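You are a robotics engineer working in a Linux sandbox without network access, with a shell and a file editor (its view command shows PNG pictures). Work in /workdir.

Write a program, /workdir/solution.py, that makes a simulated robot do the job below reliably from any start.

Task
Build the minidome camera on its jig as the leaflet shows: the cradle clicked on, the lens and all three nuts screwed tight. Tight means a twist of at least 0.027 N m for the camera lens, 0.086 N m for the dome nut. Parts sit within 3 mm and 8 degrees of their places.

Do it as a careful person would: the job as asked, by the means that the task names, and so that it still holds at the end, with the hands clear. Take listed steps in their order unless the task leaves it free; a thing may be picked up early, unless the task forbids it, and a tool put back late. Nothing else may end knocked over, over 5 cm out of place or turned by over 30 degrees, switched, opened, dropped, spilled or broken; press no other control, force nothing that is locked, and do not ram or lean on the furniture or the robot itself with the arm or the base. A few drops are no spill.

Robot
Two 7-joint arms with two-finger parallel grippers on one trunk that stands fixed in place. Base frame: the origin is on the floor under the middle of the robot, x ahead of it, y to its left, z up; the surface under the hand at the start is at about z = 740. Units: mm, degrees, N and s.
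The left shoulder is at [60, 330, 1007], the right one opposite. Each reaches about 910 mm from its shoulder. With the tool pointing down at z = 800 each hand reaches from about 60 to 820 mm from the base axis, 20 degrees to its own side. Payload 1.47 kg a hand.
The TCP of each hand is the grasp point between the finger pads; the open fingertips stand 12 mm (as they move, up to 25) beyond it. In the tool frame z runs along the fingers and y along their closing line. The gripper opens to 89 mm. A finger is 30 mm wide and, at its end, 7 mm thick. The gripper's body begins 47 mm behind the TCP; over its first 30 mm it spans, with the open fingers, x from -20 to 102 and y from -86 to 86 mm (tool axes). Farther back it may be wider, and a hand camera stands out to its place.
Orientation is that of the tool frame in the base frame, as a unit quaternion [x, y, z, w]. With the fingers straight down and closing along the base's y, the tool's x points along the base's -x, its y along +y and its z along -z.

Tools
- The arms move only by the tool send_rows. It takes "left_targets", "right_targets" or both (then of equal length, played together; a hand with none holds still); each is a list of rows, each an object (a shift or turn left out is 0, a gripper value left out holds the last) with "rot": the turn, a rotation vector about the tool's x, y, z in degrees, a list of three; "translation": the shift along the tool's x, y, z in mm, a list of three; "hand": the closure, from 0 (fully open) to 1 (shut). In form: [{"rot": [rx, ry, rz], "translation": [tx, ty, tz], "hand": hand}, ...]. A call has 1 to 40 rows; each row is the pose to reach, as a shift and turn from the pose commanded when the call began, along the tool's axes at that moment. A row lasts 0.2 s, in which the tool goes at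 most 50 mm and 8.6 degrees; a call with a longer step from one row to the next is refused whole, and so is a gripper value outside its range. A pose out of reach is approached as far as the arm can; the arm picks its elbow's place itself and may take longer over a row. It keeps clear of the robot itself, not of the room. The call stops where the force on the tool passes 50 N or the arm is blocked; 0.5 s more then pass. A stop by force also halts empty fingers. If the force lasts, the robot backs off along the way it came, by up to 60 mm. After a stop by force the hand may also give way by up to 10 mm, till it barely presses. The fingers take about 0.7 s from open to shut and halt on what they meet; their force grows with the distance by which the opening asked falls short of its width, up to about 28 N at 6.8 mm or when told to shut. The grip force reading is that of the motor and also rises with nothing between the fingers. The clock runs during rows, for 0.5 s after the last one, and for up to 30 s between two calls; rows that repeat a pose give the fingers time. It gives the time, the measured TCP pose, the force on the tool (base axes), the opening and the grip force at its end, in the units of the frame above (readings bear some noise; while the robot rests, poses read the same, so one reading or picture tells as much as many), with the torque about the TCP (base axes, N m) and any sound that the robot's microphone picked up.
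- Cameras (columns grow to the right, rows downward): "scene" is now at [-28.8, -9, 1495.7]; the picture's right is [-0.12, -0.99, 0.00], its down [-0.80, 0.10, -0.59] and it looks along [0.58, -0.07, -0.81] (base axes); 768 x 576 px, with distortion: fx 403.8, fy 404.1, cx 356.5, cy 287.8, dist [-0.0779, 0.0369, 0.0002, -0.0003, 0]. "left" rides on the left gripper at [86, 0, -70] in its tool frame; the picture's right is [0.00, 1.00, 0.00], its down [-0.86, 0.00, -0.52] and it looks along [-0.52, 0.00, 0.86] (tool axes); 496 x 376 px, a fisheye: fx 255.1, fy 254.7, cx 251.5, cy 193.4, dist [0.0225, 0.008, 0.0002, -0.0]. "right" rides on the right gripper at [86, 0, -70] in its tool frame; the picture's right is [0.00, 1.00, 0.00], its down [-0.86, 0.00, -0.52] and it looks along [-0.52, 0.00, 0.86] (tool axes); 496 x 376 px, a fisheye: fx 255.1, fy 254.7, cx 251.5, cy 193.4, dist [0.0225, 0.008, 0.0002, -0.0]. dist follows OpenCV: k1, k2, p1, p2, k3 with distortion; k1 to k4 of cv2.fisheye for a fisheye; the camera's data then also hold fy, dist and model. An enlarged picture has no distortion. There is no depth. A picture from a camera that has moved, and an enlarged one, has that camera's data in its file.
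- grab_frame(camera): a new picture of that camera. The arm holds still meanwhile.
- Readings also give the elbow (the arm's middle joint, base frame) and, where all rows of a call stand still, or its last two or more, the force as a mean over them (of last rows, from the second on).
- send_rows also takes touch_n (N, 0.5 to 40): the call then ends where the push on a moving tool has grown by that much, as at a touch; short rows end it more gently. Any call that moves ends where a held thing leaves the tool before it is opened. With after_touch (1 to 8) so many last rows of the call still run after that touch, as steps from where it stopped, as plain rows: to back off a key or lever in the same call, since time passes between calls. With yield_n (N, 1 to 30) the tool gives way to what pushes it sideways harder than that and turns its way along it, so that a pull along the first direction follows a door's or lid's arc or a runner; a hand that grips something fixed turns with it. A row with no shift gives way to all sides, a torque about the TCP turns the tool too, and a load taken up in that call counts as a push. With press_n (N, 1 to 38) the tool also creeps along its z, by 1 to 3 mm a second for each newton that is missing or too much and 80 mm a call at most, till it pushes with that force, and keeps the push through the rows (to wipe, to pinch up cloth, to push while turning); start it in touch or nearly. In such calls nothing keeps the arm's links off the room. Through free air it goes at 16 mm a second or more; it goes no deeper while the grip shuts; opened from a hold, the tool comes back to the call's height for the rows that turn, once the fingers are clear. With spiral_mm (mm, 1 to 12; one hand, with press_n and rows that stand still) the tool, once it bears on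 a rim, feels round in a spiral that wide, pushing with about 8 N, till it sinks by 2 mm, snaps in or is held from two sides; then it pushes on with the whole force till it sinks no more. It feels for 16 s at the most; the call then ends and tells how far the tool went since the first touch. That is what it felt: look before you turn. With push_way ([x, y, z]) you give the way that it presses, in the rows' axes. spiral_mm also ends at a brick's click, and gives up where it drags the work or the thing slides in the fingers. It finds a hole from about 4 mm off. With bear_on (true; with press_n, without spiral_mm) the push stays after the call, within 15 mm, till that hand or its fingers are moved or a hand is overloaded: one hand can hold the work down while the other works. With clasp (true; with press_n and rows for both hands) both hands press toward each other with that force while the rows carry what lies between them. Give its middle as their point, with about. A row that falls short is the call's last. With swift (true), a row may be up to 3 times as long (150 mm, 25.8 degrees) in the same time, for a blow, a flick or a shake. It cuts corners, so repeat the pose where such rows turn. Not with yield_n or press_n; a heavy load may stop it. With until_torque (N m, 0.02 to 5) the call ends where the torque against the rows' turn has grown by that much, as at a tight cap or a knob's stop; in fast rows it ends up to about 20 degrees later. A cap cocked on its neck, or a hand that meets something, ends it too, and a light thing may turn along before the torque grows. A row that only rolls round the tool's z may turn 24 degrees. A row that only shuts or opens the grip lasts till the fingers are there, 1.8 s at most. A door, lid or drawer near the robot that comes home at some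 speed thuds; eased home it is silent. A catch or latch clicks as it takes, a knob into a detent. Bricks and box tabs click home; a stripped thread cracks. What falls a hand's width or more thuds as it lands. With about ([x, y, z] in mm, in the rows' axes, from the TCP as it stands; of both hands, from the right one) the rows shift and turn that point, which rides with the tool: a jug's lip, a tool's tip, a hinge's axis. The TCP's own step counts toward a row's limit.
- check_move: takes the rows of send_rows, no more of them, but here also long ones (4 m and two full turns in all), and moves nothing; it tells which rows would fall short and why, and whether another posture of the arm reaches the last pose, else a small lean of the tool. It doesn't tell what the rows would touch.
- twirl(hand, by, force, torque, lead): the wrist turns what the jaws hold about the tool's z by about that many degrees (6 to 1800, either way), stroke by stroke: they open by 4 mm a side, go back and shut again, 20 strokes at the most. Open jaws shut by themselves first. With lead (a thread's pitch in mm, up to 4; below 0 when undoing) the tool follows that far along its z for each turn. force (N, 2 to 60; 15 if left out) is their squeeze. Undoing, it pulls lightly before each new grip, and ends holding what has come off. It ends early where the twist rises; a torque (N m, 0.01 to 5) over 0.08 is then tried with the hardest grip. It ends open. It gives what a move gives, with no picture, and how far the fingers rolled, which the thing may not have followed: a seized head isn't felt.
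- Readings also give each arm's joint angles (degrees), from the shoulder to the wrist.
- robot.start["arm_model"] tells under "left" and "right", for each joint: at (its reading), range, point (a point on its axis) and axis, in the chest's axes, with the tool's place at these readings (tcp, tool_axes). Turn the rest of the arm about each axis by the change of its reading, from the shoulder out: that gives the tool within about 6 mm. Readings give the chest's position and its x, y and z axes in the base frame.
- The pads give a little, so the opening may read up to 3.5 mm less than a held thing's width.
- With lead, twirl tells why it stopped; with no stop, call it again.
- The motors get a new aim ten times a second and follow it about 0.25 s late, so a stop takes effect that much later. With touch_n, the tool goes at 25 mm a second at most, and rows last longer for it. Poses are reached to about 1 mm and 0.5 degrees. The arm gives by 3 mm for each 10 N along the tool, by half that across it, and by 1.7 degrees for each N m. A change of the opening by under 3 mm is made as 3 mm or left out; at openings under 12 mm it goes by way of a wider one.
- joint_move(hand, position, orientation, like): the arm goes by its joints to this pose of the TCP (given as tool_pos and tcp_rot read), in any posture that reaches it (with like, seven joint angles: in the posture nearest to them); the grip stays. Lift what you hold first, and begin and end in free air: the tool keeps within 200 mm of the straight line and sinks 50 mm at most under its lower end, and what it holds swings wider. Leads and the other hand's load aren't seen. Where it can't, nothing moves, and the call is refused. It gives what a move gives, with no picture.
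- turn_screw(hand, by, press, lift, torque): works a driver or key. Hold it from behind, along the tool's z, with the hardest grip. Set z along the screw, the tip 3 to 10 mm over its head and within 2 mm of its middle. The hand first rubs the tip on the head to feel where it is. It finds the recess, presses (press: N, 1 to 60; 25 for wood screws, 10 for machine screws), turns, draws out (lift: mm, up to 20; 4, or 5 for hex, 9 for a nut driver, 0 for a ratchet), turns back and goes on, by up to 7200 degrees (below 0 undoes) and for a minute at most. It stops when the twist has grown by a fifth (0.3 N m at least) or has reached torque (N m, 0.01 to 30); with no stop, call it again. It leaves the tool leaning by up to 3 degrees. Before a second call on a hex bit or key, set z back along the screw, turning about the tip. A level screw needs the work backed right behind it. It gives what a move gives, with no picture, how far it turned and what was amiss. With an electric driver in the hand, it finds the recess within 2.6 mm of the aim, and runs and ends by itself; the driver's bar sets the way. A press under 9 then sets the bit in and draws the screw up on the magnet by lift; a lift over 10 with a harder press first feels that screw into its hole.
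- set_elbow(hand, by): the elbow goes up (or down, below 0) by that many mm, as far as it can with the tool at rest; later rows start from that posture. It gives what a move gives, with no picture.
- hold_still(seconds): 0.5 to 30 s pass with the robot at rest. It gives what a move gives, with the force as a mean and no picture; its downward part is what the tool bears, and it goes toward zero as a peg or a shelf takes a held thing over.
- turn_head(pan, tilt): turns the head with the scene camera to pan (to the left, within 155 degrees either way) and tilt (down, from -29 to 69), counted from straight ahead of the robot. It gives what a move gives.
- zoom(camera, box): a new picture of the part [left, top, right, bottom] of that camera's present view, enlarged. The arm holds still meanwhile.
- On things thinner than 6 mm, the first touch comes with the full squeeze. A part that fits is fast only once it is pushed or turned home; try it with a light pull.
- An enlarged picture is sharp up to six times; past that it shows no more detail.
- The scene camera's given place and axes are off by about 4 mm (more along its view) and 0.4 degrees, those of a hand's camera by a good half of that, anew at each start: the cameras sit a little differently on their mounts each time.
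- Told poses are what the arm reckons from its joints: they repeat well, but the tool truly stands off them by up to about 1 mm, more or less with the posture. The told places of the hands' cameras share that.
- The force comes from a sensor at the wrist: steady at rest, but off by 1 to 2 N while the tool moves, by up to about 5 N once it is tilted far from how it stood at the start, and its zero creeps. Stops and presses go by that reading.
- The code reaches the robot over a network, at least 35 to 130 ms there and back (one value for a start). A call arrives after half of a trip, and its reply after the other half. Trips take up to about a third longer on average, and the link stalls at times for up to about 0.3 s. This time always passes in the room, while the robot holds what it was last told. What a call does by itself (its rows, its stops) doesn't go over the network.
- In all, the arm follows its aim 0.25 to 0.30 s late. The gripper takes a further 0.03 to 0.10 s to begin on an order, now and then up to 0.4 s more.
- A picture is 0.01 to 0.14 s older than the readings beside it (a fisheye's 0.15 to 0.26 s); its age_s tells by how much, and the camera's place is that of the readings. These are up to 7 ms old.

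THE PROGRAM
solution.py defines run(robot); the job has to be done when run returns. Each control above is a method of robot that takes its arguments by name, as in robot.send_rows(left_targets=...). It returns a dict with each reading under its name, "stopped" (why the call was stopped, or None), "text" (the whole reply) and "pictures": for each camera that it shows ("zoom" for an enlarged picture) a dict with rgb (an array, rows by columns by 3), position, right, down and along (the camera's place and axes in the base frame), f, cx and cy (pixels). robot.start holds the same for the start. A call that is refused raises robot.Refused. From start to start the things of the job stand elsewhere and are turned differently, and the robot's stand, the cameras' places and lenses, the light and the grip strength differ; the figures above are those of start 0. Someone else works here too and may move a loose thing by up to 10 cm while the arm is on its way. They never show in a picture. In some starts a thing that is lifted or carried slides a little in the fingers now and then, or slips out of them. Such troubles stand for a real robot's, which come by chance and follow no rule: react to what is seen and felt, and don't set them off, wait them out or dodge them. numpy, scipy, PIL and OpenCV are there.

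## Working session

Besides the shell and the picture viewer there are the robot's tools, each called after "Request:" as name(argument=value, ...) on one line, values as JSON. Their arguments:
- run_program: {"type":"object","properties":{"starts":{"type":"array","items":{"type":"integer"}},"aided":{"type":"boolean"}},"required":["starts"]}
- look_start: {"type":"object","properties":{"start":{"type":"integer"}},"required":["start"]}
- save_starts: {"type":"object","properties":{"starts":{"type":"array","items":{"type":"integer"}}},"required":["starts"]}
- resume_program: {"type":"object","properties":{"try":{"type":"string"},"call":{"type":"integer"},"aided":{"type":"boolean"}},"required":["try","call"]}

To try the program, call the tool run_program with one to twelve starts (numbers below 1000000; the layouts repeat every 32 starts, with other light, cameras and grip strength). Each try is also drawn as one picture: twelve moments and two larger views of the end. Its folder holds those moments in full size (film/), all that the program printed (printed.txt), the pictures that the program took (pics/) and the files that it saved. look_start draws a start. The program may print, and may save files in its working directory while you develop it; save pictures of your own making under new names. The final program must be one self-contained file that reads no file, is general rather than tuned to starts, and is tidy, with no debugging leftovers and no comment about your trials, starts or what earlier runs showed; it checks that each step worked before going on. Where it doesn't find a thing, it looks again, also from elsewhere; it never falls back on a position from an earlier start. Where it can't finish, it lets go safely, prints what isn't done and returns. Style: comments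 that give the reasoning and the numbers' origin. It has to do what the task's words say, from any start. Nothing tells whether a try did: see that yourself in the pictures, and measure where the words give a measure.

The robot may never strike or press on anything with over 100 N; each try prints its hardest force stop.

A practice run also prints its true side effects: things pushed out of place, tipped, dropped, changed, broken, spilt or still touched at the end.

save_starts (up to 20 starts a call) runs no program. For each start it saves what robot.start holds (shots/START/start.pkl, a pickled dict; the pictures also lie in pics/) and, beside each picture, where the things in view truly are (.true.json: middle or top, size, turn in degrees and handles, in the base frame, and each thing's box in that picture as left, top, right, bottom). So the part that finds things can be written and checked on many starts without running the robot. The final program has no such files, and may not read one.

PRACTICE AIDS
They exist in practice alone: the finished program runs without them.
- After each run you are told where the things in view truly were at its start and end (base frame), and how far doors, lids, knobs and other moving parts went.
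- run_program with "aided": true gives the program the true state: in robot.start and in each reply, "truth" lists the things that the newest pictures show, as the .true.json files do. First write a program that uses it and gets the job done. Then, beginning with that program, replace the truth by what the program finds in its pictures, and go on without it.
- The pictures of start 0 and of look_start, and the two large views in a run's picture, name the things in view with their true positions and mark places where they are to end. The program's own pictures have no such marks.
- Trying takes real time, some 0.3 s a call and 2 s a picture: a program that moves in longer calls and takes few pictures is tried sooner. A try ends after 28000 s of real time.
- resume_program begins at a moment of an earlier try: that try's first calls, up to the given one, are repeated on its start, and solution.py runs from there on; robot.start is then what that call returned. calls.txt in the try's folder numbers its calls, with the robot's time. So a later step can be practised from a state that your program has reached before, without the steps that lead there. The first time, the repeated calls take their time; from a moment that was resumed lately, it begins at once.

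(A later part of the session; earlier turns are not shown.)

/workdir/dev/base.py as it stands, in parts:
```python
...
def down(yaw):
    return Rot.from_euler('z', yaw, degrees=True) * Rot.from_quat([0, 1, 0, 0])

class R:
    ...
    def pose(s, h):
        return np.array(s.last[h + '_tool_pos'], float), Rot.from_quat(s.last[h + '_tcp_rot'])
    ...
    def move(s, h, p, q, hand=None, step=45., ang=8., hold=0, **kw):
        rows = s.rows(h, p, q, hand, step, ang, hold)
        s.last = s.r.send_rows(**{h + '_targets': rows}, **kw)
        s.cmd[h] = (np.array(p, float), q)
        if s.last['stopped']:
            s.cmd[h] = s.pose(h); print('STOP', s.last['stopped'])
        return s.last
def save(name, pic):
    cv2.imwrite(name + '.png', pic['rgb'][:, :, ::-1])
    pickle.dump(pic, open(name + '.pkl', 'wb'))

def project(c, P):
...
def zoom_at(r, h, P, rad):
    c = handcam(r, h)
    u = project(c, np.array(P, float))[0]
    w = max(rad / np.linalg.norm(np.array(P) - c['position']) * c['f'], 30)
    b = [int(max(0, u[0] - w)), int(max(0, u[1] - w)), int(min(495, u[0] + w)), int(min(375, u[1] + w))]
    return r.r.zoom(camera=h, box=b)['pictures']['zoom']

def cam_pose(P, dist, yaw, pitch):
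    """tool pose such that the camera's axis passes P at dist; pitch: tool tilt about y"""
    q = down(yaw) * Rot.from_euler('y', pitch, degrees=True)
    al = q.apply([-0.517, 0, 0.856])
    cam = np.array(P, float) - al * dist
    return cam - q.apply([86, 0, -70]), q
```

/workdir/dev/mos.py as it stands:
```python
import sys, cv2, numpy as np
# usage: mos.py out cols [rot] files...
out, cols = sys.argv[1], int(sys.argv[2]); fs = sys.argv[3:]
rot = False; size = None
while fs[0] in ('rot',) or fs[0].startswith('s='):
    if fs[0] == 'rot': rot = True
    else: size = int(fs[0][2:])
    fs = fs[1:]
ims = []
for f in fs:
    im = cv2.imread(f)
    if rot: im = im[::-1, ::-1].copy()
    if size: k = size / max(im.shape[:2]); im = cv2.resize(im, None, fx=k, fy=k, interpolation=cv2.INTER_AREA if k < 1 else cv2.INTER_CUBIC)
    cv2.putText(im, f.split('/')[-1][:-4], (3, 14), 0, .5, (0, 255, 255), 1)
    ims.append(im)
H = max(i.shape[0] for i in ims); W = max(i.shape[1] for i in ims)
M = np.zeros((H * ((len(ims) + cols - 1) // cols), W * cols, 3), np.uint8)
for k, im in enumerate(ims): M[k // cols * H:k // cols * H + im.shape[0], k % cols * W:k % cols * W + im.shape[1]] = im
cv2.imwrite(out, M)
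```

View /workdir/pics/a.png

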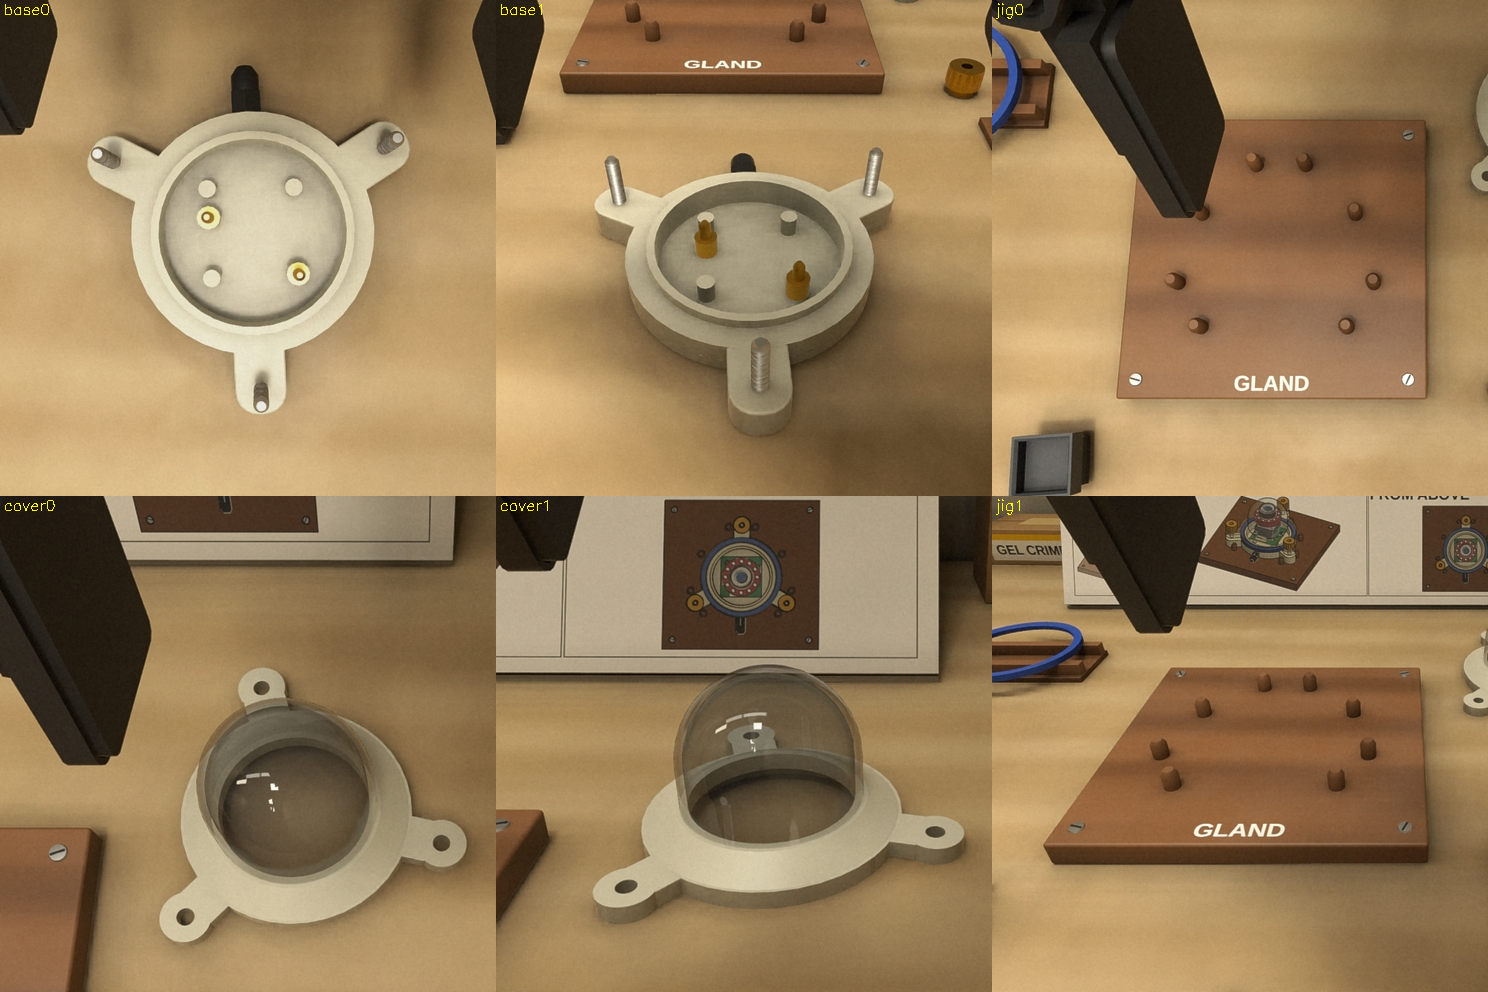

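View /workdir/pics/b.png

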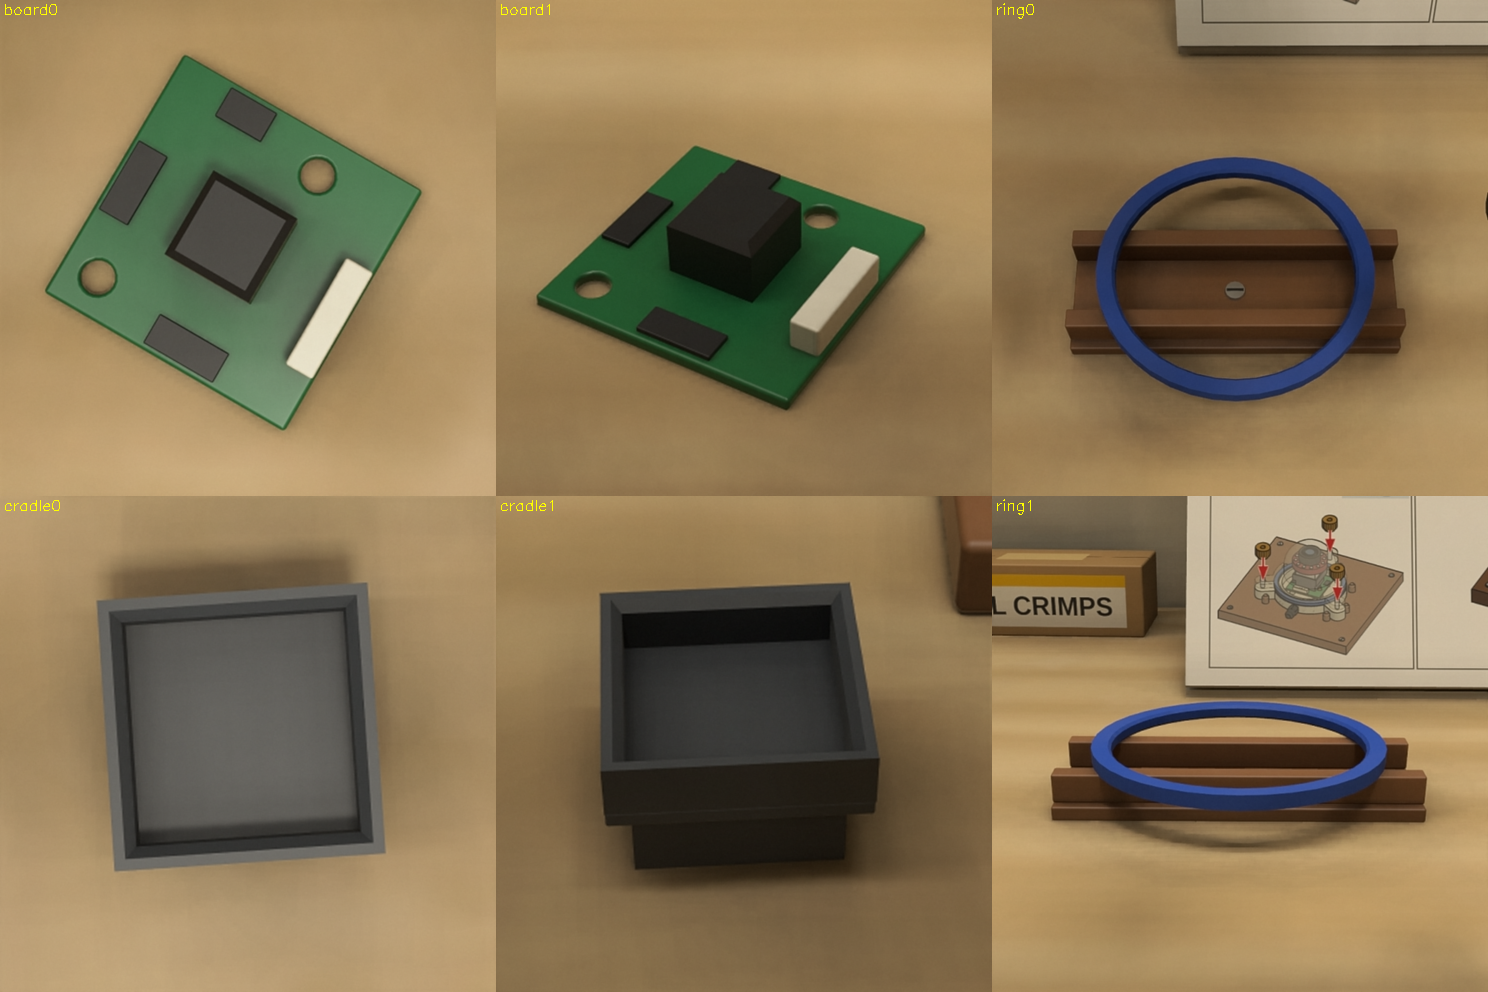

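View /workdir/pics/c.png

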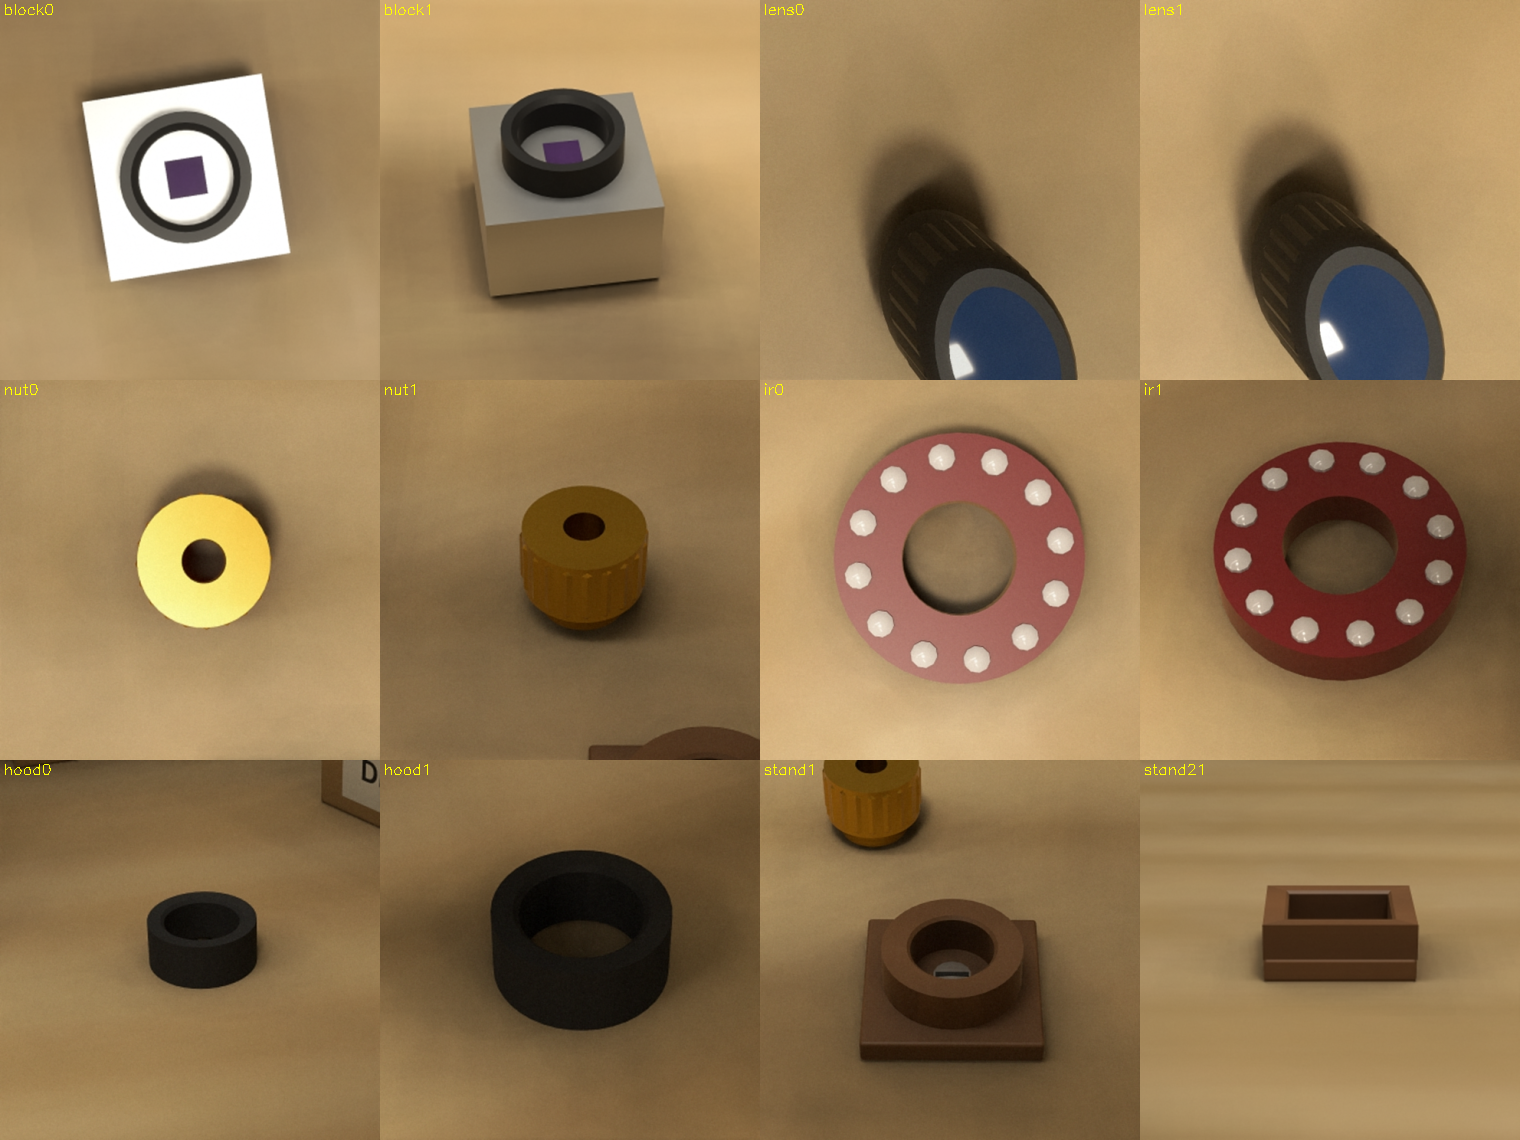

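```bash
cd /workdir; cat >> dev/base.py <<'E'

def rays(c, uv):
    uv = np.atleast_2d(np.array(uv, float))
    K = np.array([[c['f'], 0, c['cx']], [0, c.get('fy', c['f']), c['cy']], [0, 0, 1.]])
    m = c.get('model')
    if m == 'fisheye': n = cv2.fisheye.undistortPoints(uv[None], K, np.array(c['dist']))[0]
    elif m == 'radial': n = cv2.undistortPoints(uv[:, None], K, np.array(c['dist']))[:, 0]
    else: n = (uv - [c['cx'], c['cy']]) / c['f']
    return n[:, :1] * c['right'] + n[:, 1:] * c['down'] + c['along']
def onz(c, uv, z):
    d = rays(c, uv); return c['position'] + d * ((z - c['position'][2]) / d[:, 2:])
def ortho(c, cen, half, z, res):
    g = np.arange(-half, half, res)
    X, Y = np.meshgrid(cen[0] - g, cen[1] - g, indexing='ij')
    uv = project(c, np.stack([X.ravel(), Y.ravel(), np.full(X.size, z)], -1)).astype(np.float32).reshape(*X.shape, 2)
    return cv2.remap(c['rgb'], uv[..., 0], uv[..., 1], cv2.INTER_LINEAR)
def fk(m, q):
    R = Rot.identity(); t = np.zeros(3); out = []
    for a, p, ax, qq in zip(m['at'], m['point'], m['axis'], q):
        p = np.array(p); ax = np.array(ax)
        out.append((R.apply(p) + t + [0, 0, 1007], R.apply(ax)))
        r = Rot.from_rotvec(ax / np.linalg.norm(ax) * np.radians(qq - a))
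        t = R.apply(p - r.apply(p)) + t; R = R * r
    return out, R.apply(m['tcp']) + t + [0, 0, 1007], R.apply(m['tool_axes'])
E
python3 - <<'E'
import sys; sys.path.insert(0,'dev')
from base import *
np.set_printoptions(precision=2, suppress=True)
d=pickle.load(open('shots/0/start.pkl','rb'))
c=d['pictures']['scene']
print(onz(c,[[578,395],[540,305],[500,205],[300,428],[10,461]],740))
print(onz(c,[[300,221],[362,216],[369,262],[303,267]],750))
for h in ('left','right'):
    o,t,a=fk(d['arm_model'][h],[0]*7)
    for p,ax in o: print(p,ax)
    print(t,a)
o,t,a=fk(d['arm_model']['right'],[16.7, -27.6, -15.9, 133.6, -7.7, 73.3, -175.4])
for p,ax in o: print(p,ax)
print(t)
for i in range(16):
    d=pickle.load(open(f'shots/{i}/start.pkl','rb'))
    print(i,d['left_tool_pos'],d['left_tcp_rot'],d['right_tool_pos'],d['right_tcp_rot'],d['right_joint angles'],d['head pan, tilt'],d['pictures']['scene']['f'],d['pictures']['right']['f'])
E
```

```text
[[ 200.02 -479.1   740.  ]
 [ 414.35 -484.24  740.  ]
 [ 743.74 -502.29  740.  ]
 [ 206.87   67.81  740.  ]
 [ 205.11  596.99  740.  ]]
[[ 736.5    44.4   750.  ]
 [ 734.72 -117.82  750.  ]
 [ 577.91 -114.02  750.  ]
 [ 581.98   43.34  750.  ]]
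[  60.  330. 1007.] [ 0.  0. -1.]
[  60.  330. 1007.] [-0.  1.  0.]
[  59.97  329.96 1299.98] [ 0.  0. -1.]
[ 112.47  330.04 1300.02] [-0.  1. -0.]
[  34.96  329.99 1642.59] [ 0. -0. -1.]
[  34.96  329.99 1642.59] [-0.  1.  0.]
[ -40.97  329.98 1739.57] [ 0. -0. -1.]
[ -40.95  330.01 1889.37] [[-1. -0. -0.]
 [ 0. -1.  0.]
 [-0.  0.  1.]]
[  60. -330. 1007.] [0. 0. 1.]
[  60. -330. 1007.] [-0.  1.  0.]
[  59.95 -330.02 1300.05] [-0.  0.  1.]
[ 112.45 -330.03 1300.01] [-0.  1.  0.]
[  34.9  -329.98 1642.53] [-0.  0.  1.]
[  34.9  -329.98 1642.53] [-0.  1.  0.]
[ -41.06 -329.98 1739.55] [-0. -0.  1.]
[ -41.02 -329.97 1889.35] [[-1. -0. -0.]
 [ 0. -1. -0.]
 [-0. -0.  1.]]
[  60. -330. 1007.] [0. 0. 1.]
[  60. -330. 1007.] [-0.29  0.96  0.  ]
[ -70.08 -369.05 1266.68] [-0.44 -0.13  0.89]
[ -23.06 -369.98 1290.03] [-0.04  0.99  0.13]
[ 326.72 -351.18 1264.84] [ 0.95  0.08 -0.29]
[ 326.72 -351.18 1264.84] [-0.08  1.   -0.  ]
[ 402.32 -345.01 1167.74] [-0. -0. -1.]
[ 402.23 -345.25 1017.94]
0 [448.5, 115.3, 992.1] [-0.002, 1.0, 0.0, 0.0] [407.0, -220.0, 1085.2] [0.0, 1.0, 0.0, 0.0] [20.4, -22.1, -2.2, 119.3, -0.8, 82.7, -161.6] [-7.0, 54.1] 403.8 255.1
1 [446.5, 121.6, 1019.4] [0.001, 1.0, 0.0, 0.0] [525.8, -325.1, 1034.0] [-0.001, 1.0, 0.001, 0.001] [-91.0, -25.8, 77.8, 107.7, 25.7, 79.2, 160.2] [0.1, 53.5] 417.6 255.1
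2 [454.1, 92.1, 1012.9] [0.0, 1.0, 0.0, 0.001] [357.6, -161.1, 1091.1] [0.0, 1.0, 0.0, 0.0] [30.7, -26.2, -0.8, 121.6, -0.4, 84.5, -150.0] [1.6, 51.6] 433.5 255.1
3 [378.9, 99.0, 1070.1] [0.0, 1.0, 0.0, 0.0] [424.6, -185.1, 1063.7] [0.0, 1.0, 0.0, 0.001] [82.5, -28.2, -48.1, 117.5, -20.9, 82.7, -139.1] [-7.3, 49.9] 409.0 255.1
4 [424.4, 184.5, 1055.8] [0.0, 1.0, 0.0, 0.0] [428.4, -174.9, 1052.0] [-0.001, 1.0, 0.0, 0.0] [46.2, -16.6, -20.3, 118.9, -5.8, 76.9, -152.0] [-1.9, 52.6] 338.6 255.1
5 [448.8, 113.4, 1032.6] [-0.001, 1.0, 0.0, 0.0] [414.7, -205.2, 1082.0] [0.0, 1.0, 0.0, 0.0] [62.3, -25.0, -33.8, 117.5, -13.7, 83.8, -147.5] [-5.7, 52.5] 320.4 255.1
6 [598.2, 198.3, 982.2] [0.001, 1.0, -0.001, 0.0] [339.3, -195.5, 985.8] [0.0, 1.0, 0.0, 0.0] [21.5, -32.7, 3.6, 143.5, 2.1, 69.2, -156.3] [1.1, 53.1] 369.0 255.1
7 [439.2, 145.1, 1015.8] [0.001, 1.0, 0.0, 0.0] [547.1, -346.3, 1017.7] [0.0, 1.0, 0.0, 0.0] [-103.0, -25.5, 87.7, 105.3, 26.2, 77.2, 158.3] [-6.3, 49.7] 328.3 255.1
8 [438.3, 147.8, 1013.4] [0.0, 1.0, 0.0, 0.0] [560.3, -330.9, 990.9] [0.0, 1.0, 0.0, 0.001] [106.8, -35.1, -89.5, 105.0, -36.0, 78.0, -154.0] [-7.2, 52.4] 384.5 255.1
9 [499.5, 181.1, 984.3] [0.0, 1.0, 0.0, 0.001] [404.9, -223.5, 1049.6] [0.0, 1.0, -0.001, -0.002] [20.1, -22.9, -2.4, 125.7, -1.0, 77.3, -161.9] [-4.2, 52.1] 394.9 255.1
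10 [455.8, 224.8, 1013.1] [0.0, 1.0, 0.0, 0.0] [344.9, -185.5, 992.3] [0.0, 1.0, 0.0, 0.0] [21.9, -30.9, 4.2, 141.1, 2.3, 69.7, -155.3] [-1.4, 51.7] 328.5 255.1
11 [424.3, 184.9, 1029.0] [0.001, 1.0, 0.001, 0.001] [377.2, -104.4, 1087.7] [0.0, 1.0, 0.0, 0.0] [50.0, -17.7, -12.2, 114.7, -3.7, 82.6, -141.2] [5.2, 52.0] 384.3 255.1
12 [365.7, 138.6, 1077.8] [0.001, 1.0, 0.0, 0.001] [333.5, -205.6, 1030.3] [0.0, 1.0, 0.0, 0.0] [19.0, -35.6, 4.2, 138.1, 2.5, 77.4, -158.1] [-4.7, 50.4] 371.2 255.1
13 [517.9, 24.5, 1018.3] [-0.001, 1.0, 0.0, 0.0] [500.8, -437.1, 982.8] [0.0, 1.0, 0.0, 0.0] [-26.9, -3.6, 13.0, 118.3, 0.9, 65.3, 165.6] [-16.4, 51.7] 418.9 255.1
14 [450.9, 104.6, 1033.5] [0.0, 1.0, 0.0, 0.0] [442.3, -299.5, 1004.6] [-0.001, 1.0, 0.0, 0.0] [-65.6, -37.6, 56.1, 127.1, 31.2, 78.1, 157.0] [-6.2, 50.1] 442.1 255.1
15 [452.0, 99.7, 1000.3] [-0.002, 1.0, 0.001, 0.0] [476.4, -241.6, 1012.3] [0.0, 1.0, 0.0, 0.0] [50.8, -12.4, -35.7, 120.0, -7.6, 70.3, -161.6] [-5.0, 52.9] 446.9 255.1
```

```bash
cd /workdir; cat dev/base.py - > solution.py <<'E'

def show(o, h='right', tag=''):
    e = Rot.from_quat(o[h + '_tcp_rot'])
    print(tag, 't', o['t'], o[h + '_tool_pos'], 'F', o[h + '_force'], 'T', o[h + '_ft_torque'], 'w', o[h + '_width'], o[h + '_finger_force'], o[h + '_joint angles'], o[h + '_elbow'], o['stopped'])

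def run(robot):
    r = R(robot)
    T0 = time.time()
    # elbow behaviour
    o = robot.joint_move(hand='right', position=[450, -250, 950], orientation=[0, 1, 0, 0], like=[-80, -35, 85, 110, 35, 70, -180]); r.last = o; r.cmd['right'] = r.pose('right'); show(o, tag='jm'); print(o['text'])
    save('arm0', robot.grab_frame(camera='scene')['pictures']['scene']); pickle.dump(o['right_joint angles'], open('arm0q.pkl', 'wb'))
    show(robot.hold_still(seconds=2), tag='still')
    for p in ([450, -250, 900], [450, -250, 850], [550, -250, 850], [650, -250, 850], [650, -50, 850], [450, -50, 850], [450, -250, 850], [450, -250, 950]):
        show(r.move('right', p, down(0)), tag=str(p))
    for k in range(3): show(r.move('right', [450, -250, 950], down(0), hold=4), tag='same')
    o = robot.set_elbow(hand='right', by=-30); show(o, tag='elb-30'); r.last = o
    o = robot.set_elbow(hand='right', by=15); show(o, tag='elb+15'); r.last = o
    # positioning
    r.move('right', [400, -100, 800], down(0))
    for d in ([0, 0, 0], [0.3, 0, 0], [0.6, 0, 0], [0.3, 0, 0], [0.3, 0.3, 0], [0.3, 0.3, 0.3], [2, 2, 2], [0, 0, 0], [0, 0, 0]):
        show(r.move('right', np.add([330, -100, 800], d), down(0)), tag=str(d))
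    # finger reach by touch
    for hand in (0, .2, .4, .6, .7, .8, .9, 1):
        r.move('right', [330, -100, 775], down(0), hand=hand, hold=4)
        o = r.move('right', [330, -100, 745], down(0), step=1.5, touch_n=4); show(o, tag='touch %.1f' % hand)
        if hand == 0: print(o['text'])
        o = robot.hold_still(seconds=.5); show(o, tag='   rest'); r.last = o; r.cmd['right'] = r.pose('right')
    r.move('right', [330, -100, 900], down(0))
    # fingers seen by own camera and by the left one
    r.move('right', [450, -120, 900], down(0))
    q = down(-90) * Rot.from_euler('y', -59, degrees=True)
    p, q = cam_pose([450, -120, 925], 290, -90, -59)
    o = robot.joint_move(hand='left', position=list(map(float, p)), orientation=list(map(float, q.as_quat()))); r.last = o; r.cmd['left'] = r.pose('left'); show(o, 'left')
    for yaw in (0, 90):
        for hand in (0, .4, .7, .8, 1):
            o = r.move('right', [450, -120, 900], down(yaw), hand=hand, hold=4); show(o)
            pic = zoom_at(r, 'left', [450, -120, 935], 110); pic['tool'] = (o['right_tool_pos'], o['right_tcp_rot'], o['right_width'])
            save('side%d_%d' % (yaw, hand * 10), pic)
            if yaw == 0:
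                pic = robot.zoom(camera='right', box=[120, 180, 380, 375])['pictures']['zoom']; pic['tool'] = (o['right_tool_pos'], o['right_tcp_rot'], o['right_width'])
                save('own%d' % (hand * 10), pic)
    save('arm1', robot.grab_frame(camera='left')['pictures']['left']); pickle.dump(o['right_joint angles'], open('arm1q.pkl', 'wb'))
    print('real', time.time() - T0)
E
```

```text
(no output)
```

Request:
run_program(starts=[0])

```text
start 0: the program ran to its end; ended at 112 s after 79 calls; force stops 0; side effects: pressed on wallx- with the arm or base; picture: runs/004_start0/film.png
truly, at the start (base frame, mm): dome base middle [450.0, -53.0, 756.0], turned 93.0 degrees; blue sealing ring middle [748.0, 151.0, 754.0], turned -90.0 degrees; camera board middle [607.0, 177.0, 746.0], turned -30.0 degrees; sensor block middle [340.0, 188.0, 750.0], turned 99.0 degrees; infrared ring middle [361.0, -315.0, 744.0], turned -104.0 degrees; lens hood middle [840.0, -314.0, 745.0], turned -23.0 degrees; dome cover middle [746.0, -187.0, 768.0], turned -73.0 degrees; sensor cradle middle [541.0, 70.0, 749.0], turned 94.0 degrees; camera lens middle [558.0, -299.0, 749.0], turned 53.0 degrees; dome nut middle [711.0, -382.0, 747.0], turned -92.0 degrees; dome nut middle [666.0, -344.0, 747.0], turned -66.0 degrees; dome nut middle [577.0, -159.0, 747.0], turned 57.0 degrees
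truly, at the end (base frame, mm): dome base middle [450.0, -53.0, 756.0], turned 93.0 degrees; blue sealing ring middle [748.0, 151.0, 754.0], turned -90.0 degrees; camera board middle [607.0, 177.0, 746.0], turned -30.0 degrees; sensor block middle [340.0, 188.0, 750.0], turned 99.0 degrees; infrared ring middle [361.0, -315.0, 744.0], turned -104.0 degrees; lens hood middle [840.0, -314.0, 745.0], turned -23.0 degrees; dome cover middle [746.0, -187.0, 768.0], turned -73.0 degrees; sensor cradle middle [541.0, 70.0, 749.0], turned 94.0 degrees; camera lens middle [558.0, -299.0, 749.0], turned 53.0 degrees; dome nut middle [711.0, -382.0, 747.0], turned -92.0 degrees; dome nut middle [666.0, -344.0, 747.0], turned -66.0 degrees; dome nut middle [577.0, -159.0, 747.0], turned 57.0 degrees
6.9 0.1 [44.1, -0.4, -15.7, 129.1, -0.3, 51.2, -151.3] [105.3, -307.1, 1300.1] None
 t 98.1 [449.5, -120.1, 900.1] F [0.0, 0.2, 0.1] T [-0.03, 0.01, -0.01] w 18.0 0.1 [44.1, -0.4, -15.7, 129.1, -0.3, 51.2, -151.3] [105.3, -307.1, 1300.1] None
 t 100.2 [449.5, -120.1, 900.1] F [0.1, 0.3, 0.1] T [-0.05, 0.02, -0.01] w 0.0 22.5 [44.1, -0.4, -15.7, 129.1, -0.3, 51.2, -151.3] [105.3, -307.1, 1300.1] None
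STOP stopped in row 1 (right hand): the arm was blocked (forearm on something outside); the commanded pose is now the measured one
 t 104.0 [447.7, -114.8, 903.0] F [0.0, -0.1, 0.0] T [0.01, 0.03, -0.01] w 88.7 0.0 [120.1, -18.1, -86.8, 127.9, -24.1, 55.4, -133.2] [149.9, -379.9, 1286.0] stopped in row 1 (right hand): the arm was blocked (forearm on something outside); the commanded pose is now the measured one
STOP stopped in row 4 (right hand): the arm was blocked (forearm on something outside); the commanded pose is now the measured one
 t 106.2 [446.9, -113.5, 904.5] F [0.0, 0.0, -0.3] T [0.0, 0.0, -0.01] w 52.7 0.0 [119.8, -17.7, -85.9, 128.0, -24.4, 55.5, -145.7] [147.7, -377.8, 1287.1] stopped in row 4 (right hand): the arm was blocked (forearm on something outside); the commanded pose is now the measured one
STOP stopped in row 4 (right hand): the arm was blocked (forearm on something outside); the commanded pose is now the measured one
 t 108.4 [446.8, -113.4, 905.2] F [0.0, 0.4, 0.1] T [-0.06, 0.03, -0.01] w 26.9 0.0 [120.3, -18.7, -85.9, 127.7, -26.3, 56.4, -159.9] [151.0, -382.1, 1286.1] stopped in row 4 (right hand): the arm was blocked (forearm on something outside); the commanded pose is now the measured one
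STOP stopped in row 3 (right hand): the arm was blocked (forearm on something outside); the commanded pose is now the measured one
 t 110.4 [446.6, -114.3, 905.3] F [-0.1, -0.1, -0.1] T [0.02, 0.0, 0.0] w 18.0 0.1 [119.4, -18.3, -85.2, 128.1, -26.0, 56.0, -165.6] [149.0, -381.2, 1287.0] stopped in row 3 (right hand): the arm was blocked (forearm on something outside); the commanded pose is now the measured one
STOP stopped in row 3 (right hand): the arm was blocked (forearm on something outside); the commanded pose is now the measured one
 t 111.6 [446.5, -115.6, 905.2] F [-0.2, -0.1, -0.3] T [0.02, -0.01, 0.0] w 0.0 22.8 [120.2, -20.6, -85.3, 127.8, -29.0, 57.4, -168.1] [155.0, -390.0, 1282.9] stopped in row 3 (right hand): the arm was blocked (forearm on something outside); the commanded pose is now the measured one
real 114.06580710411072
```

```bash
cd /workdir; cat runs/004_start0/printed.txt | grep -v '^left_\|^chest\|^head'
```

```text
jm t 1.6 [450.2, -250.2, 949.6] F [-0.1, 0.2, 0.1] T [-0.04, -0.02, 0.0] w 88.7 0.0 [-19.7, -14.4, 29.5, 133.0, 8.1, 59.8, -175.2] [42.0, -296.0, 1301.9] None
t: 1.6
right_tool_pos: [450.2, -250.2, 949.6]
right_tcp_rot: [-0.001, 1.0, 0.0, 0.0]
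right_force: [-0.1, 0.2, 0.1]
right_ft_torque: [-0.04, -0.02, 0.0]
right_width: 88.7
right_finger_force: 0.0
right_joint angles: [-19.7, -14.4, 29.5, 133.0, 8.1, 59.8, -175.2]
right_elbow: [42.0, -296.0, 1301.9]
still t 4.4 [450.1, -250.2, 949.9] F [-0.1, 0.1, 0.0] T [-0.02, -0.01, -0.01] w 88.7 0.1 [-19.7, -14.5, 29.5, 133.1, 8.1, 59.7, -175.1] [40.9, -295.7, 1302.1] None
[450, -250, 900] t 5.5 [449.0, -249.5, 900.6] F [-0.2, -0.1, 0.2] T [0.02, -0.03, 0.01] w 88.7 0.0 [-19.2, -10.2, 30.4, 138.0, 6.4, 50.9, -173.5] [62.0, -303.0, 1303.0] None
[450, -250, 850] t 6.5 [449.1, -249.9, 850.6] F [0.1, -0.1, 0.2] T [0.01, 0.02, 0.0] w 88.7 0.1 [-19.3, -3.7, 31.0, 141.6, 2.7, 41.5, -170.5] [92.9, -312.9, 1301.9] None
[550, -250, 850] t 7.8 [550.3, -250.1, 850.3] F [0.2, 0.1, -0.1] T [-0.02, 0.03, 0.0] w 88.7 0.0 [-18.0, 15.5, 28.4, 120.1, -10.2, 46.6, -163.5] [185.1, -344.0, 1276.9] None
[650, -250, 850] t 9.1 [650.0, -250.2, 850.1] F [0.0, 0.1, 0.1] T [-0.02, -0.01, -0.02] w 88.7 0.1 [-12.7, 33.3, 25.1, 94.1, -16.4, 56.2, -162.2] [260.9, -353.2, 1225.8] None
[650, -50, 850] t 11.5 [650.1, -50.7, 850.2] F [0.2, -0.1, 0.1] T [0.01, 0.03, 0.0] w 88.7 0.1 [8.2, 45.5, 25.9, 74.4, -20.4, 64.5, -144.1] [297.0, -273.0, 1177.7] None
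[450, -50, 850] t 14.0 [450.6, -49.4, 850.6] F [0.1, -0.2, 0.0] T [0.03, 0.01, -0.01] w 88.7 0.0 [1.2, 13.5, 35.6, 123.8, -11.1, 45.7, -136.2] [169.0, -296.7, 1281.9] None
[450, -250, 850] t 15.6 [449.5, -249.3, 850.3] F [-0.2, 0.0, -0.2] T [-0.01, -0.01, -0.01] w 88.7 0.0 [-14.2, -3.5, 25.9, 141.7, 2.3, 41.3, -170.2] [94.0, -314.9, 1302.1] None
[450, -250, 950] t 16.9 [449.8, -249.2, 950.3] F [0.3, -0.2, -0.4] T [0.01, 0.06, 0.0] w 88.7 0.1 [-12.8, -13.9, 23.2, 133.2, 6.1, 59.5, -173.4] [42.2, -304.9, 1303.0] None
same t 18.6 [450.1, -249.2, 950.3] F [0.1, 0.0, -0.2] T [-0.01, 0.04, -0.01] w 88.7 0.1 [-12.8, -13.7, 23.2, 133.1, 6.1, 59.6, -173.4] [43.0, -304.9, 1303.1] None
same t 20.2 [450.1, -249.2, 950.3] F [0.0, 0.1, -0.1] T [-0.02, 0.02, -0.01] w 88.7 0.0 [-12.8, -13.7, 23.2, 133.1, 6.1, 59.6, -173.4] [43.0, -304.9, 1303.1] None
same t 21.9 [450.1, -249.2, 950.3] F [-0.1, 0.0, -0.1] T [-0.01, 0.0, -0.01] w 88.7 0.0 [-12.8, -13.7, 23.2, 133.1, 6.1, 59.6, -173.4] [43.0, -304.9, 1303.1] None
elb-30 t 25.8 [451.6, -257.8, 944.8] F [0.3, 0.1, -0.1] T [-0.03, 0.06, 0.01] w 88.7 0.0 [43.8, -13.7, -31.0, 133.0, -9.4, 59.8, -161.0] [59.9, -367.0, 1302.1] stopped (right hand): the arm was blocked; the commanded pose is now the measured one
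elb+15 t 26.8 [451.6, -257.8, 944.6] F [-0.4, 0.0, 0.0] T [-0.01, -0.05, -0.01] w 88.7 0.0 [40.3, -13.3, -27.8, 133.0, -8.4, 59.6, -161.7] [58.9, -363.0, 1303.0] None
[0, 0, 0] t 29.6 [332.2, -109.8, 791.7] F [-0.1, 0.0, 0.0] T [0.0, 0.0, 0.0] w 88.7 0.0 [52.5, -1.7, -13.4, 152.6, -2.4, 30.0, -138.0] [95.0, -304.1, 1301.1] None
[0.3, 0, 0] t 30.4 [332.7, -109.6, 792.0] F [-0.1, 0.1, 0.2] T [-0.01, 0.01, 0.0] w 88.7 0.2 [52.5, -1.6, -13.4, 152.4, -2.2, 30.2, -138.3] [96.1, -303.2, 1301.0] None
[0.6, 0, 0] t 31.3 [332.7, -109.7, 791.9] F [0.0, 0.1, 0.2] T [-0.01, 0.02, 0.0] w 88.7 0.0 [52.5, -1.6, -13.4, 152.4, -2.2, 30.2, -138.3] [96.0, -304.2, 1301.1] None
[0.3, 0, 0] t 32.1 [332.7, -109.6, 792.0] F [-0.1, 0.2, 0.2] T [-0.03, 0.0, 0.0] w 88.7 0.1 [52.5, -1.6, -13.4, 152.4, -2.2, 30.2, -138.3] [96.0, -304.2, 1301.1] None
[0.3, 0.3, 0] t 33.0 [332.7, -109.6, 792.0] F [0.1, 0.1, 0.1] T [-0.01, 0.03, 0.0] w 88.7 0.1 [52.5, -1.6, -13.4, 152.4, -2.2, 30.2, -138.3] [96.0, -304.2, 1301.1] None
[0.3, 0.3, 0.3] t 33.9 [332.7, -109.6, 791.9] F [-0.1, 0.1, 0.3] T [-0.02, 0.01, 0.0] w 88.7 0.1 [52.5, -1.6, -13.4, 152.4, -2.2, 30.2, -138.3] [96.0, -304.2, 1301.1] None
[2, 2, 2] t 34.7 [334.4, -107.4, 794.4] F [0.2, 0.1, -0.1] T [-0.01, 0.02, 0.0] w 88.7 0.2 [52.5, -1.6, -13.4, 151.8, -2.2, 30.8, -138.2] [95.9, -303.0, 1301.0] None
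[0, 0, 0] t 35.6 [331.9, -109.5, 792.1] F [0.2, -0.2, -0.4] T [0.03, 0.03, 0.0] w 88.7 0.0 [52.5, -1.7, -13.3, 152.5, -2.2, 30.3, -138.2] [95.1, -304.1, 1301.0] None
[0, 0, 0] t 36.5 [332.1, -109.3, 792.3] F [0.1, 0.0, -0.3] T [0.0, 0.03, 0.0] w 88.7 0.2 [52.5, -1.7, -13.3, 152.4, -2.2, 30.3, -138.2] [95.1, -304.1, 1301.0] None
STOP stopped in row 13 (right hand): the force on the tool changed by as much as was asked; the commanded pose now lies on the row's line, as far along as the tool got
touch 0.0 t 41.3 [332.4, -109.9, 753.0] F [-0.1, 0.3, 1.4] T [0.09, -0.02, 0.01] w 88.7 0.3 [51.8, 6.1, -12.1, 153.2, 2.0, 21.4, -141.6] [119.0, -271.9, 1292.9] stopped in row 13 (right hand): the force on the tool changed by as much as was asked; the commanded pose now lies on the row's line, as far along as the tool got
t: 41.3
right_tool_pos: [332.4, -109.9, 753.0]
right_tcp_rot: [0.005, 1.0, -0.007, -0.001]
right_force: [-0.1, 0.3, 1.4]
right_ft_torque: [0.09, -0.02, 0.01]
right_width: 88.7
right_finger_force: 0.3
right_joint angles: [51.8, 6.1, -12.1, 153.2, 2.0, 21.4, -141.6]
right_elbow: [119.0, -271.9, 1292.9]
right joints allow a turn about the tool's z of: [360.0, -30.0]
hardest press of base, trunk or arm so far: 91 N
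stops so far: 1
stopped in row 13 (right hand): the force on the tool changed by as much as was asked; the commanded pose now lies on the row's line, as far along as the tool got
   rest t 42.4 [332.4, -110.0, 753.0] F [0.3, 0.5, 1.7] T [0.12, -0.04, 0.0] w 88.7 0.6 [51.8, 6.1, -12.2, 153.2, 2.0, 21.5, -141.6] [119.0, -271.9, 1292.9] None
STOP stopped in row 13 (right hand): the force on the tool changed by as much as was asked; the commanded pose now lies on the row's line, as far along as the tool got
touch 0.2 t 47.2 [329.9, -100.0, 758.9] F [0.2, -0.1, 0.2] T [0.01, 0.02, -0.01] w 70.7 0.1 [52.1, 5.4, -11.2, 152.5, 2.5, 22.7, -141.2] [115.9, -274.0, 1294.0] stopped in row 13 (right hand): the force on the tool changed by as much as was asked; the commanded pose now lies on the row's line, as far along as the tool got
   rest t 48.4 [329.9, -100.0, 758.9] F [0.1, 0.0, 0.3] T [0.02, 0.02, -0.01] w 70.7 0.0 [52.1, 5.4, -11.2, 152.4, 2.4, 22.8, -141.1] [115.9, -274.0, 1294.0] None
STOP stopped in row 10 (right hand): the force on the tool changed by as much as was asked; the commanded pose now lies on the row's line, as far along as the tool got
touch 0.4 t 52.7 [330.4, -100.3, 762.6] F [0.0, 0.1, 0.4] T [0.01, -0.01, 0.01] w 52.7 0.1 [51.8, 4.4, -11.0, 153.0, 1.8, 22.5, -140.8] [113.1, -277.8, 1294.9] stopped in row 10 (right hand): the force on the tool changed by as much as was asked; the commanded pose now lies on the row's line, as far along as the tool got
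   rest t 53.8 [330.4, -100.3, 762.6] F [-0.2, 0.1, 0.2] T [0.0, -0.02, 0.0] w 52.7 0.1 [51.8, 4.4, -11.0, 153.1, 1.8, 22.4, -140.8] [113.1, -277.8, 1294.9] None
STOP stopped in row 10 (right hand): the force on the tool changed by as much as was asked; the commanded pose now lies on the row's line, as far along as the tool got
touch 0.6 t 58.0 [329.8, -100.1, 764.6] F [0.2, 0.1, 0.0] T [-0.02, 0.04, 0.0] w 36.0 0.0 [51.4, 4.0, -10.7, 152.8, 2.4, 23.4, -141.3] [113.0, -279.8, 1295.9] stopped in row 10 (right hand): the force on the tool changed by as much as was asked; the commanded pose now lies on the row's line, as far along as the tool got
   rest t 59.2 [329.8, -100.1, 764.6] F [0.0, 0.0, 0.2] T [-0.01, 0.01, 0.0] w 36.0 0.0 [51.4, 4.0, -10.7, 152.8, 2.4, 23.4, -141.4] [113.0, -279.8, 1295.9] None
STOP stopped in row 9 (right hand): the force on the tool changed by as much as was asked; the commanded pose now lies on the row's line, as far along as the tool got
touch 0.7 t 63.3 [329.7, -99.8, 765.6] F [0.0, 0.1, -0.3] T [-0.03, 0.0, 0.0] w 26.9 0.1 [51.2, 4.0, -10.4, 152.6, 1.4, 23.8, -140.9] [111.8, -280.1, 1296.0] stopped in row 9 (right hand): the force on the tool changed by as much as was asked; the commanded pose now lies on the row's line, as far along as the tool got
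   rest t 64.4 [329.7, -99.7, 765.5] F [0.0, -0.2, 0.5] T [-0.01, 0.03, 0.0] w 26.9 0.1 [51.2, 4.0, -10.4, 152.6, 1.4, 23.8, -140.9] [111.8, -280.1, 1296.0] None
STOP stopped in row 8 (right hand): the force on the tool changed by as much as was asked; the commanded pose now lies on the row's line, as far along as the tool got
touch 0.8 t 68.4 [330.2, -100.0, 765.5] F [0.2, 0.2, 0.5] T [-0.02, 0.02, 0.01] w 18.0 0.0 [50.9, 3.8, -10.2, 152.9, 2.2, 23.3, -141.2] [112.0, -281.0, 1295.9] stopped in row 8 (right hand): the force on the tool changed by as much as was asked; the commanded pose now lies on the row's line, as far along as the tool got
   rest t 69.5 [330.1, -100.1, 765.5] F [0.3, 0.1, 0.4] T [0.0, 0.04, 0.0] w 18.0 0.1 [50.9, 3.8, -10.2, 152.9, 2.2, 23.3, -141.2] [112.0, -281.0, 1295.9] None
STOP stopped in row 9 (right hand): the force on the tool changed by as much as was asked; the commanded pose now lies on the row's line, as far along as the tool got
touch 0.9 t 73.7 [329.9, -99.9, 765.2] F [-0.2, -0.2, 0.3] T [0.04, 0.01, 0.01] w 8.2 0.0 [50.7, 3.9, -9.9, 152.9, 0.9, 23.3, -139.9] [111.9, -279.9, 1295.9] stopped in row 9 (right hand): the force on the tool changed by as much as was asked; the commanded pose now lies on the row's line, as far along as the tool got
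   rest t 74.8 [329.9, -100.0, 765.2] F [-0.2, 0.2, 0.3] T [0.02, 0.01, 0.0] w 8.2 0.0 [50.7, 3.9, -9.9, 152.9, 0.9, 23.2, -139.9] [112.1, -280.9, 1296.0] None
STOP stopped in row 9 (right hand): the force on the tool changed by as much as was asked; the commanded pose now lies on the row's line, as far along as the tool got
touch 1.0 t 78.9 [330.5, -100.5, 764.4] F [0.3, -0.2, 0.1] T [0.04, 0.05, -0.01] w 0.0 22.6 [50.3, 4.0, -9.7, 152.9, 2.2, 23.1, -141.4] [113.0, -280.1, 1296.0] stopped in row 9 (right hand): the force on the tool changed by as much as was asked; the commanded pose now lies on the row's line, as far along as the tool got
   rest t 80.0 [330.5, -100.5, 764.4] F [0.2, -0.2, 0.0] T [0.02, 0.05, -0.01] w 0.0 22.3 [50.3, 4.0, -9.7, 152.9, 2.3, 23.1, -141.4] [113.0, -280.1, 1296.0] None
 t 88.4 [450.1, 66.0, 961.7] F [-0.5, 0.3, 0.4] T [0.02, -0.05, 0.07] w 88.7 0.1 [13.8, -3.9, -0.8, 136.8, 73.4, 60.4, 55.0] [92.2, 323.0, 1302.9] None
 t 91.4 [448.5, -119.9, 900.0] F [0.0, -0.1, 0.0] T [0.02, 0.01, -0.01] w 88.7 0.1 [44.1, -0.6, -15.7, 129.3, -0.3, 51.2, -151.2] [104.1, -306.9, 1300.8] None
 t 93.8 [449.5, -120.1, 900.2] F [-0.1, 0.2, 0.0] T [-0.04, 0.0, -0.01] w 52.7 0.1 [44.1, -0.4, -15.7, 129.1, -0.3, 51.2, -151.3] [105.3, -307.1, 1300.1] None
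 t 95.9 [449.5, -120.1, 900.1] F [0.0, 0.2, 0.1] T [-0.04, 0.01, -0.01] w 26.9 0.1 [44.1, -0.4, -15.7, 129.1, -0.3, 51.2, -151.3] [105.3, -307.1, 1300.1] None
 t 98.1 [449.5, -120.1, 900.1] F [0.0, 0.2, 0.1] T [-0.03, 0.01, -0.01] w 18.0 0.1 [44.1, -0.4, -15.7, 129.1, -0.3, 51.2, -151.3] [105.3, -307.1, 1300.1] None
 t 100.2 [449.5, -120.1, 900.1] F [0.1, 0.3, 0.1] T [-0.05, 0.02, -0.01] w 0.0 22.5 [44.1, -0.4, -15.7, 129.1, -0.3, 51.2, -151.3] [105.3, -307.1, 1300.1] None
STOP stopped in row 1 (right hand): the arm was blocked (forearm on something outside); the commanded pose is now the measured one
 t 104.0 [447.7, -114.8, 903.0] F [0.0, -0.1, 0.0] T [0.01, 0.03, -0.01] w 88.7 0.0 [120.1, -18.1, -86.8, 127.9, -24.1, 55.4, -133.2] [149.9, -379.9, 1286.0] stopped in row 1 (right hand): the arm was blocked (forearm on something outside); the commanded pose is now the measured one
STOP stopped in row 4 (right hand): the arm was blocked (forearm on something outside); the commanded pose is now the measured one
 t 106.2 [446.9, -113.5, 904.5] F [0.0, 0.0, -0.3] T [0.0, 0.0, -0.01] w 52.7 0.0 [119.8, -17.7, -85.9, 128.0, -24.4, 55.5, -145.7] [147.7, -377.8, 1287.1] stopped in row 4 (right hand): the arm was blocked (forearm on something outside); the commanded pose is now the measured one
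STOP stopped in row 4 (right hand): the arm was blocked (forearm on something outside); the commanded pose is now the measured one
 t 108.4 [446.8, -113.4, 905.2] F [0.0, 0.4, 0.1] T [-0.06, 0.03, -0.01] w 26.9 0.0 [120.3, -18.7, -85.9, 127.7, -26.3, 56.4, -159.9] [151.0, -382.1, 1286.1] stopped in row 4 (right hand): the arm was blocked (forearm on something outside); the commanded pose is now the measured one
STOP stopped in row 3 (right hand): the arm was blocked (forearm on something outside); the commanded pose is now the measured one
 t 110.4 [446.6, -114.3, 905.3] F [-0.1, -0.1, -0.1] T [0.02, 0.0, 0.0] w 18.0 0.1 [119.4, -18.3, -85.2, 128.1, -26.0, 56.0, -165.6] [149.0, -381.2, 1287.0] stopped in row 3 (right hand): the arm was blocked (forearm on something outside); the commanded pose is now the measured one
STOP stopped in row 3 (right hand): the arm was blocked (forearm on something outside); the commanded pose is now the measured one
 t 111.6 [446.5, -115.6, 905.2] F [-0.2, -0.1, -0.3] T [0.02, -0.01, 0.0] w 0.0 22.8 [120.2, -20.6, -85.3, 127.8, -29.0, 57.4, -168.1] [155.0, -390.0, 1282.9] stopped in row 3 (right hand): the arm was blocked (forearm on something outside); the commanded pose is now the measured one
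real 114.06580710411072
```

```bash
cd /workdir/runs/004_start0; python3 ../../dev/mos.py ../../pics/a.png 3 rot side0_0.png side0_8.png side90_7.png own0.png own4.png own8.png
```

```text
(no output)
```

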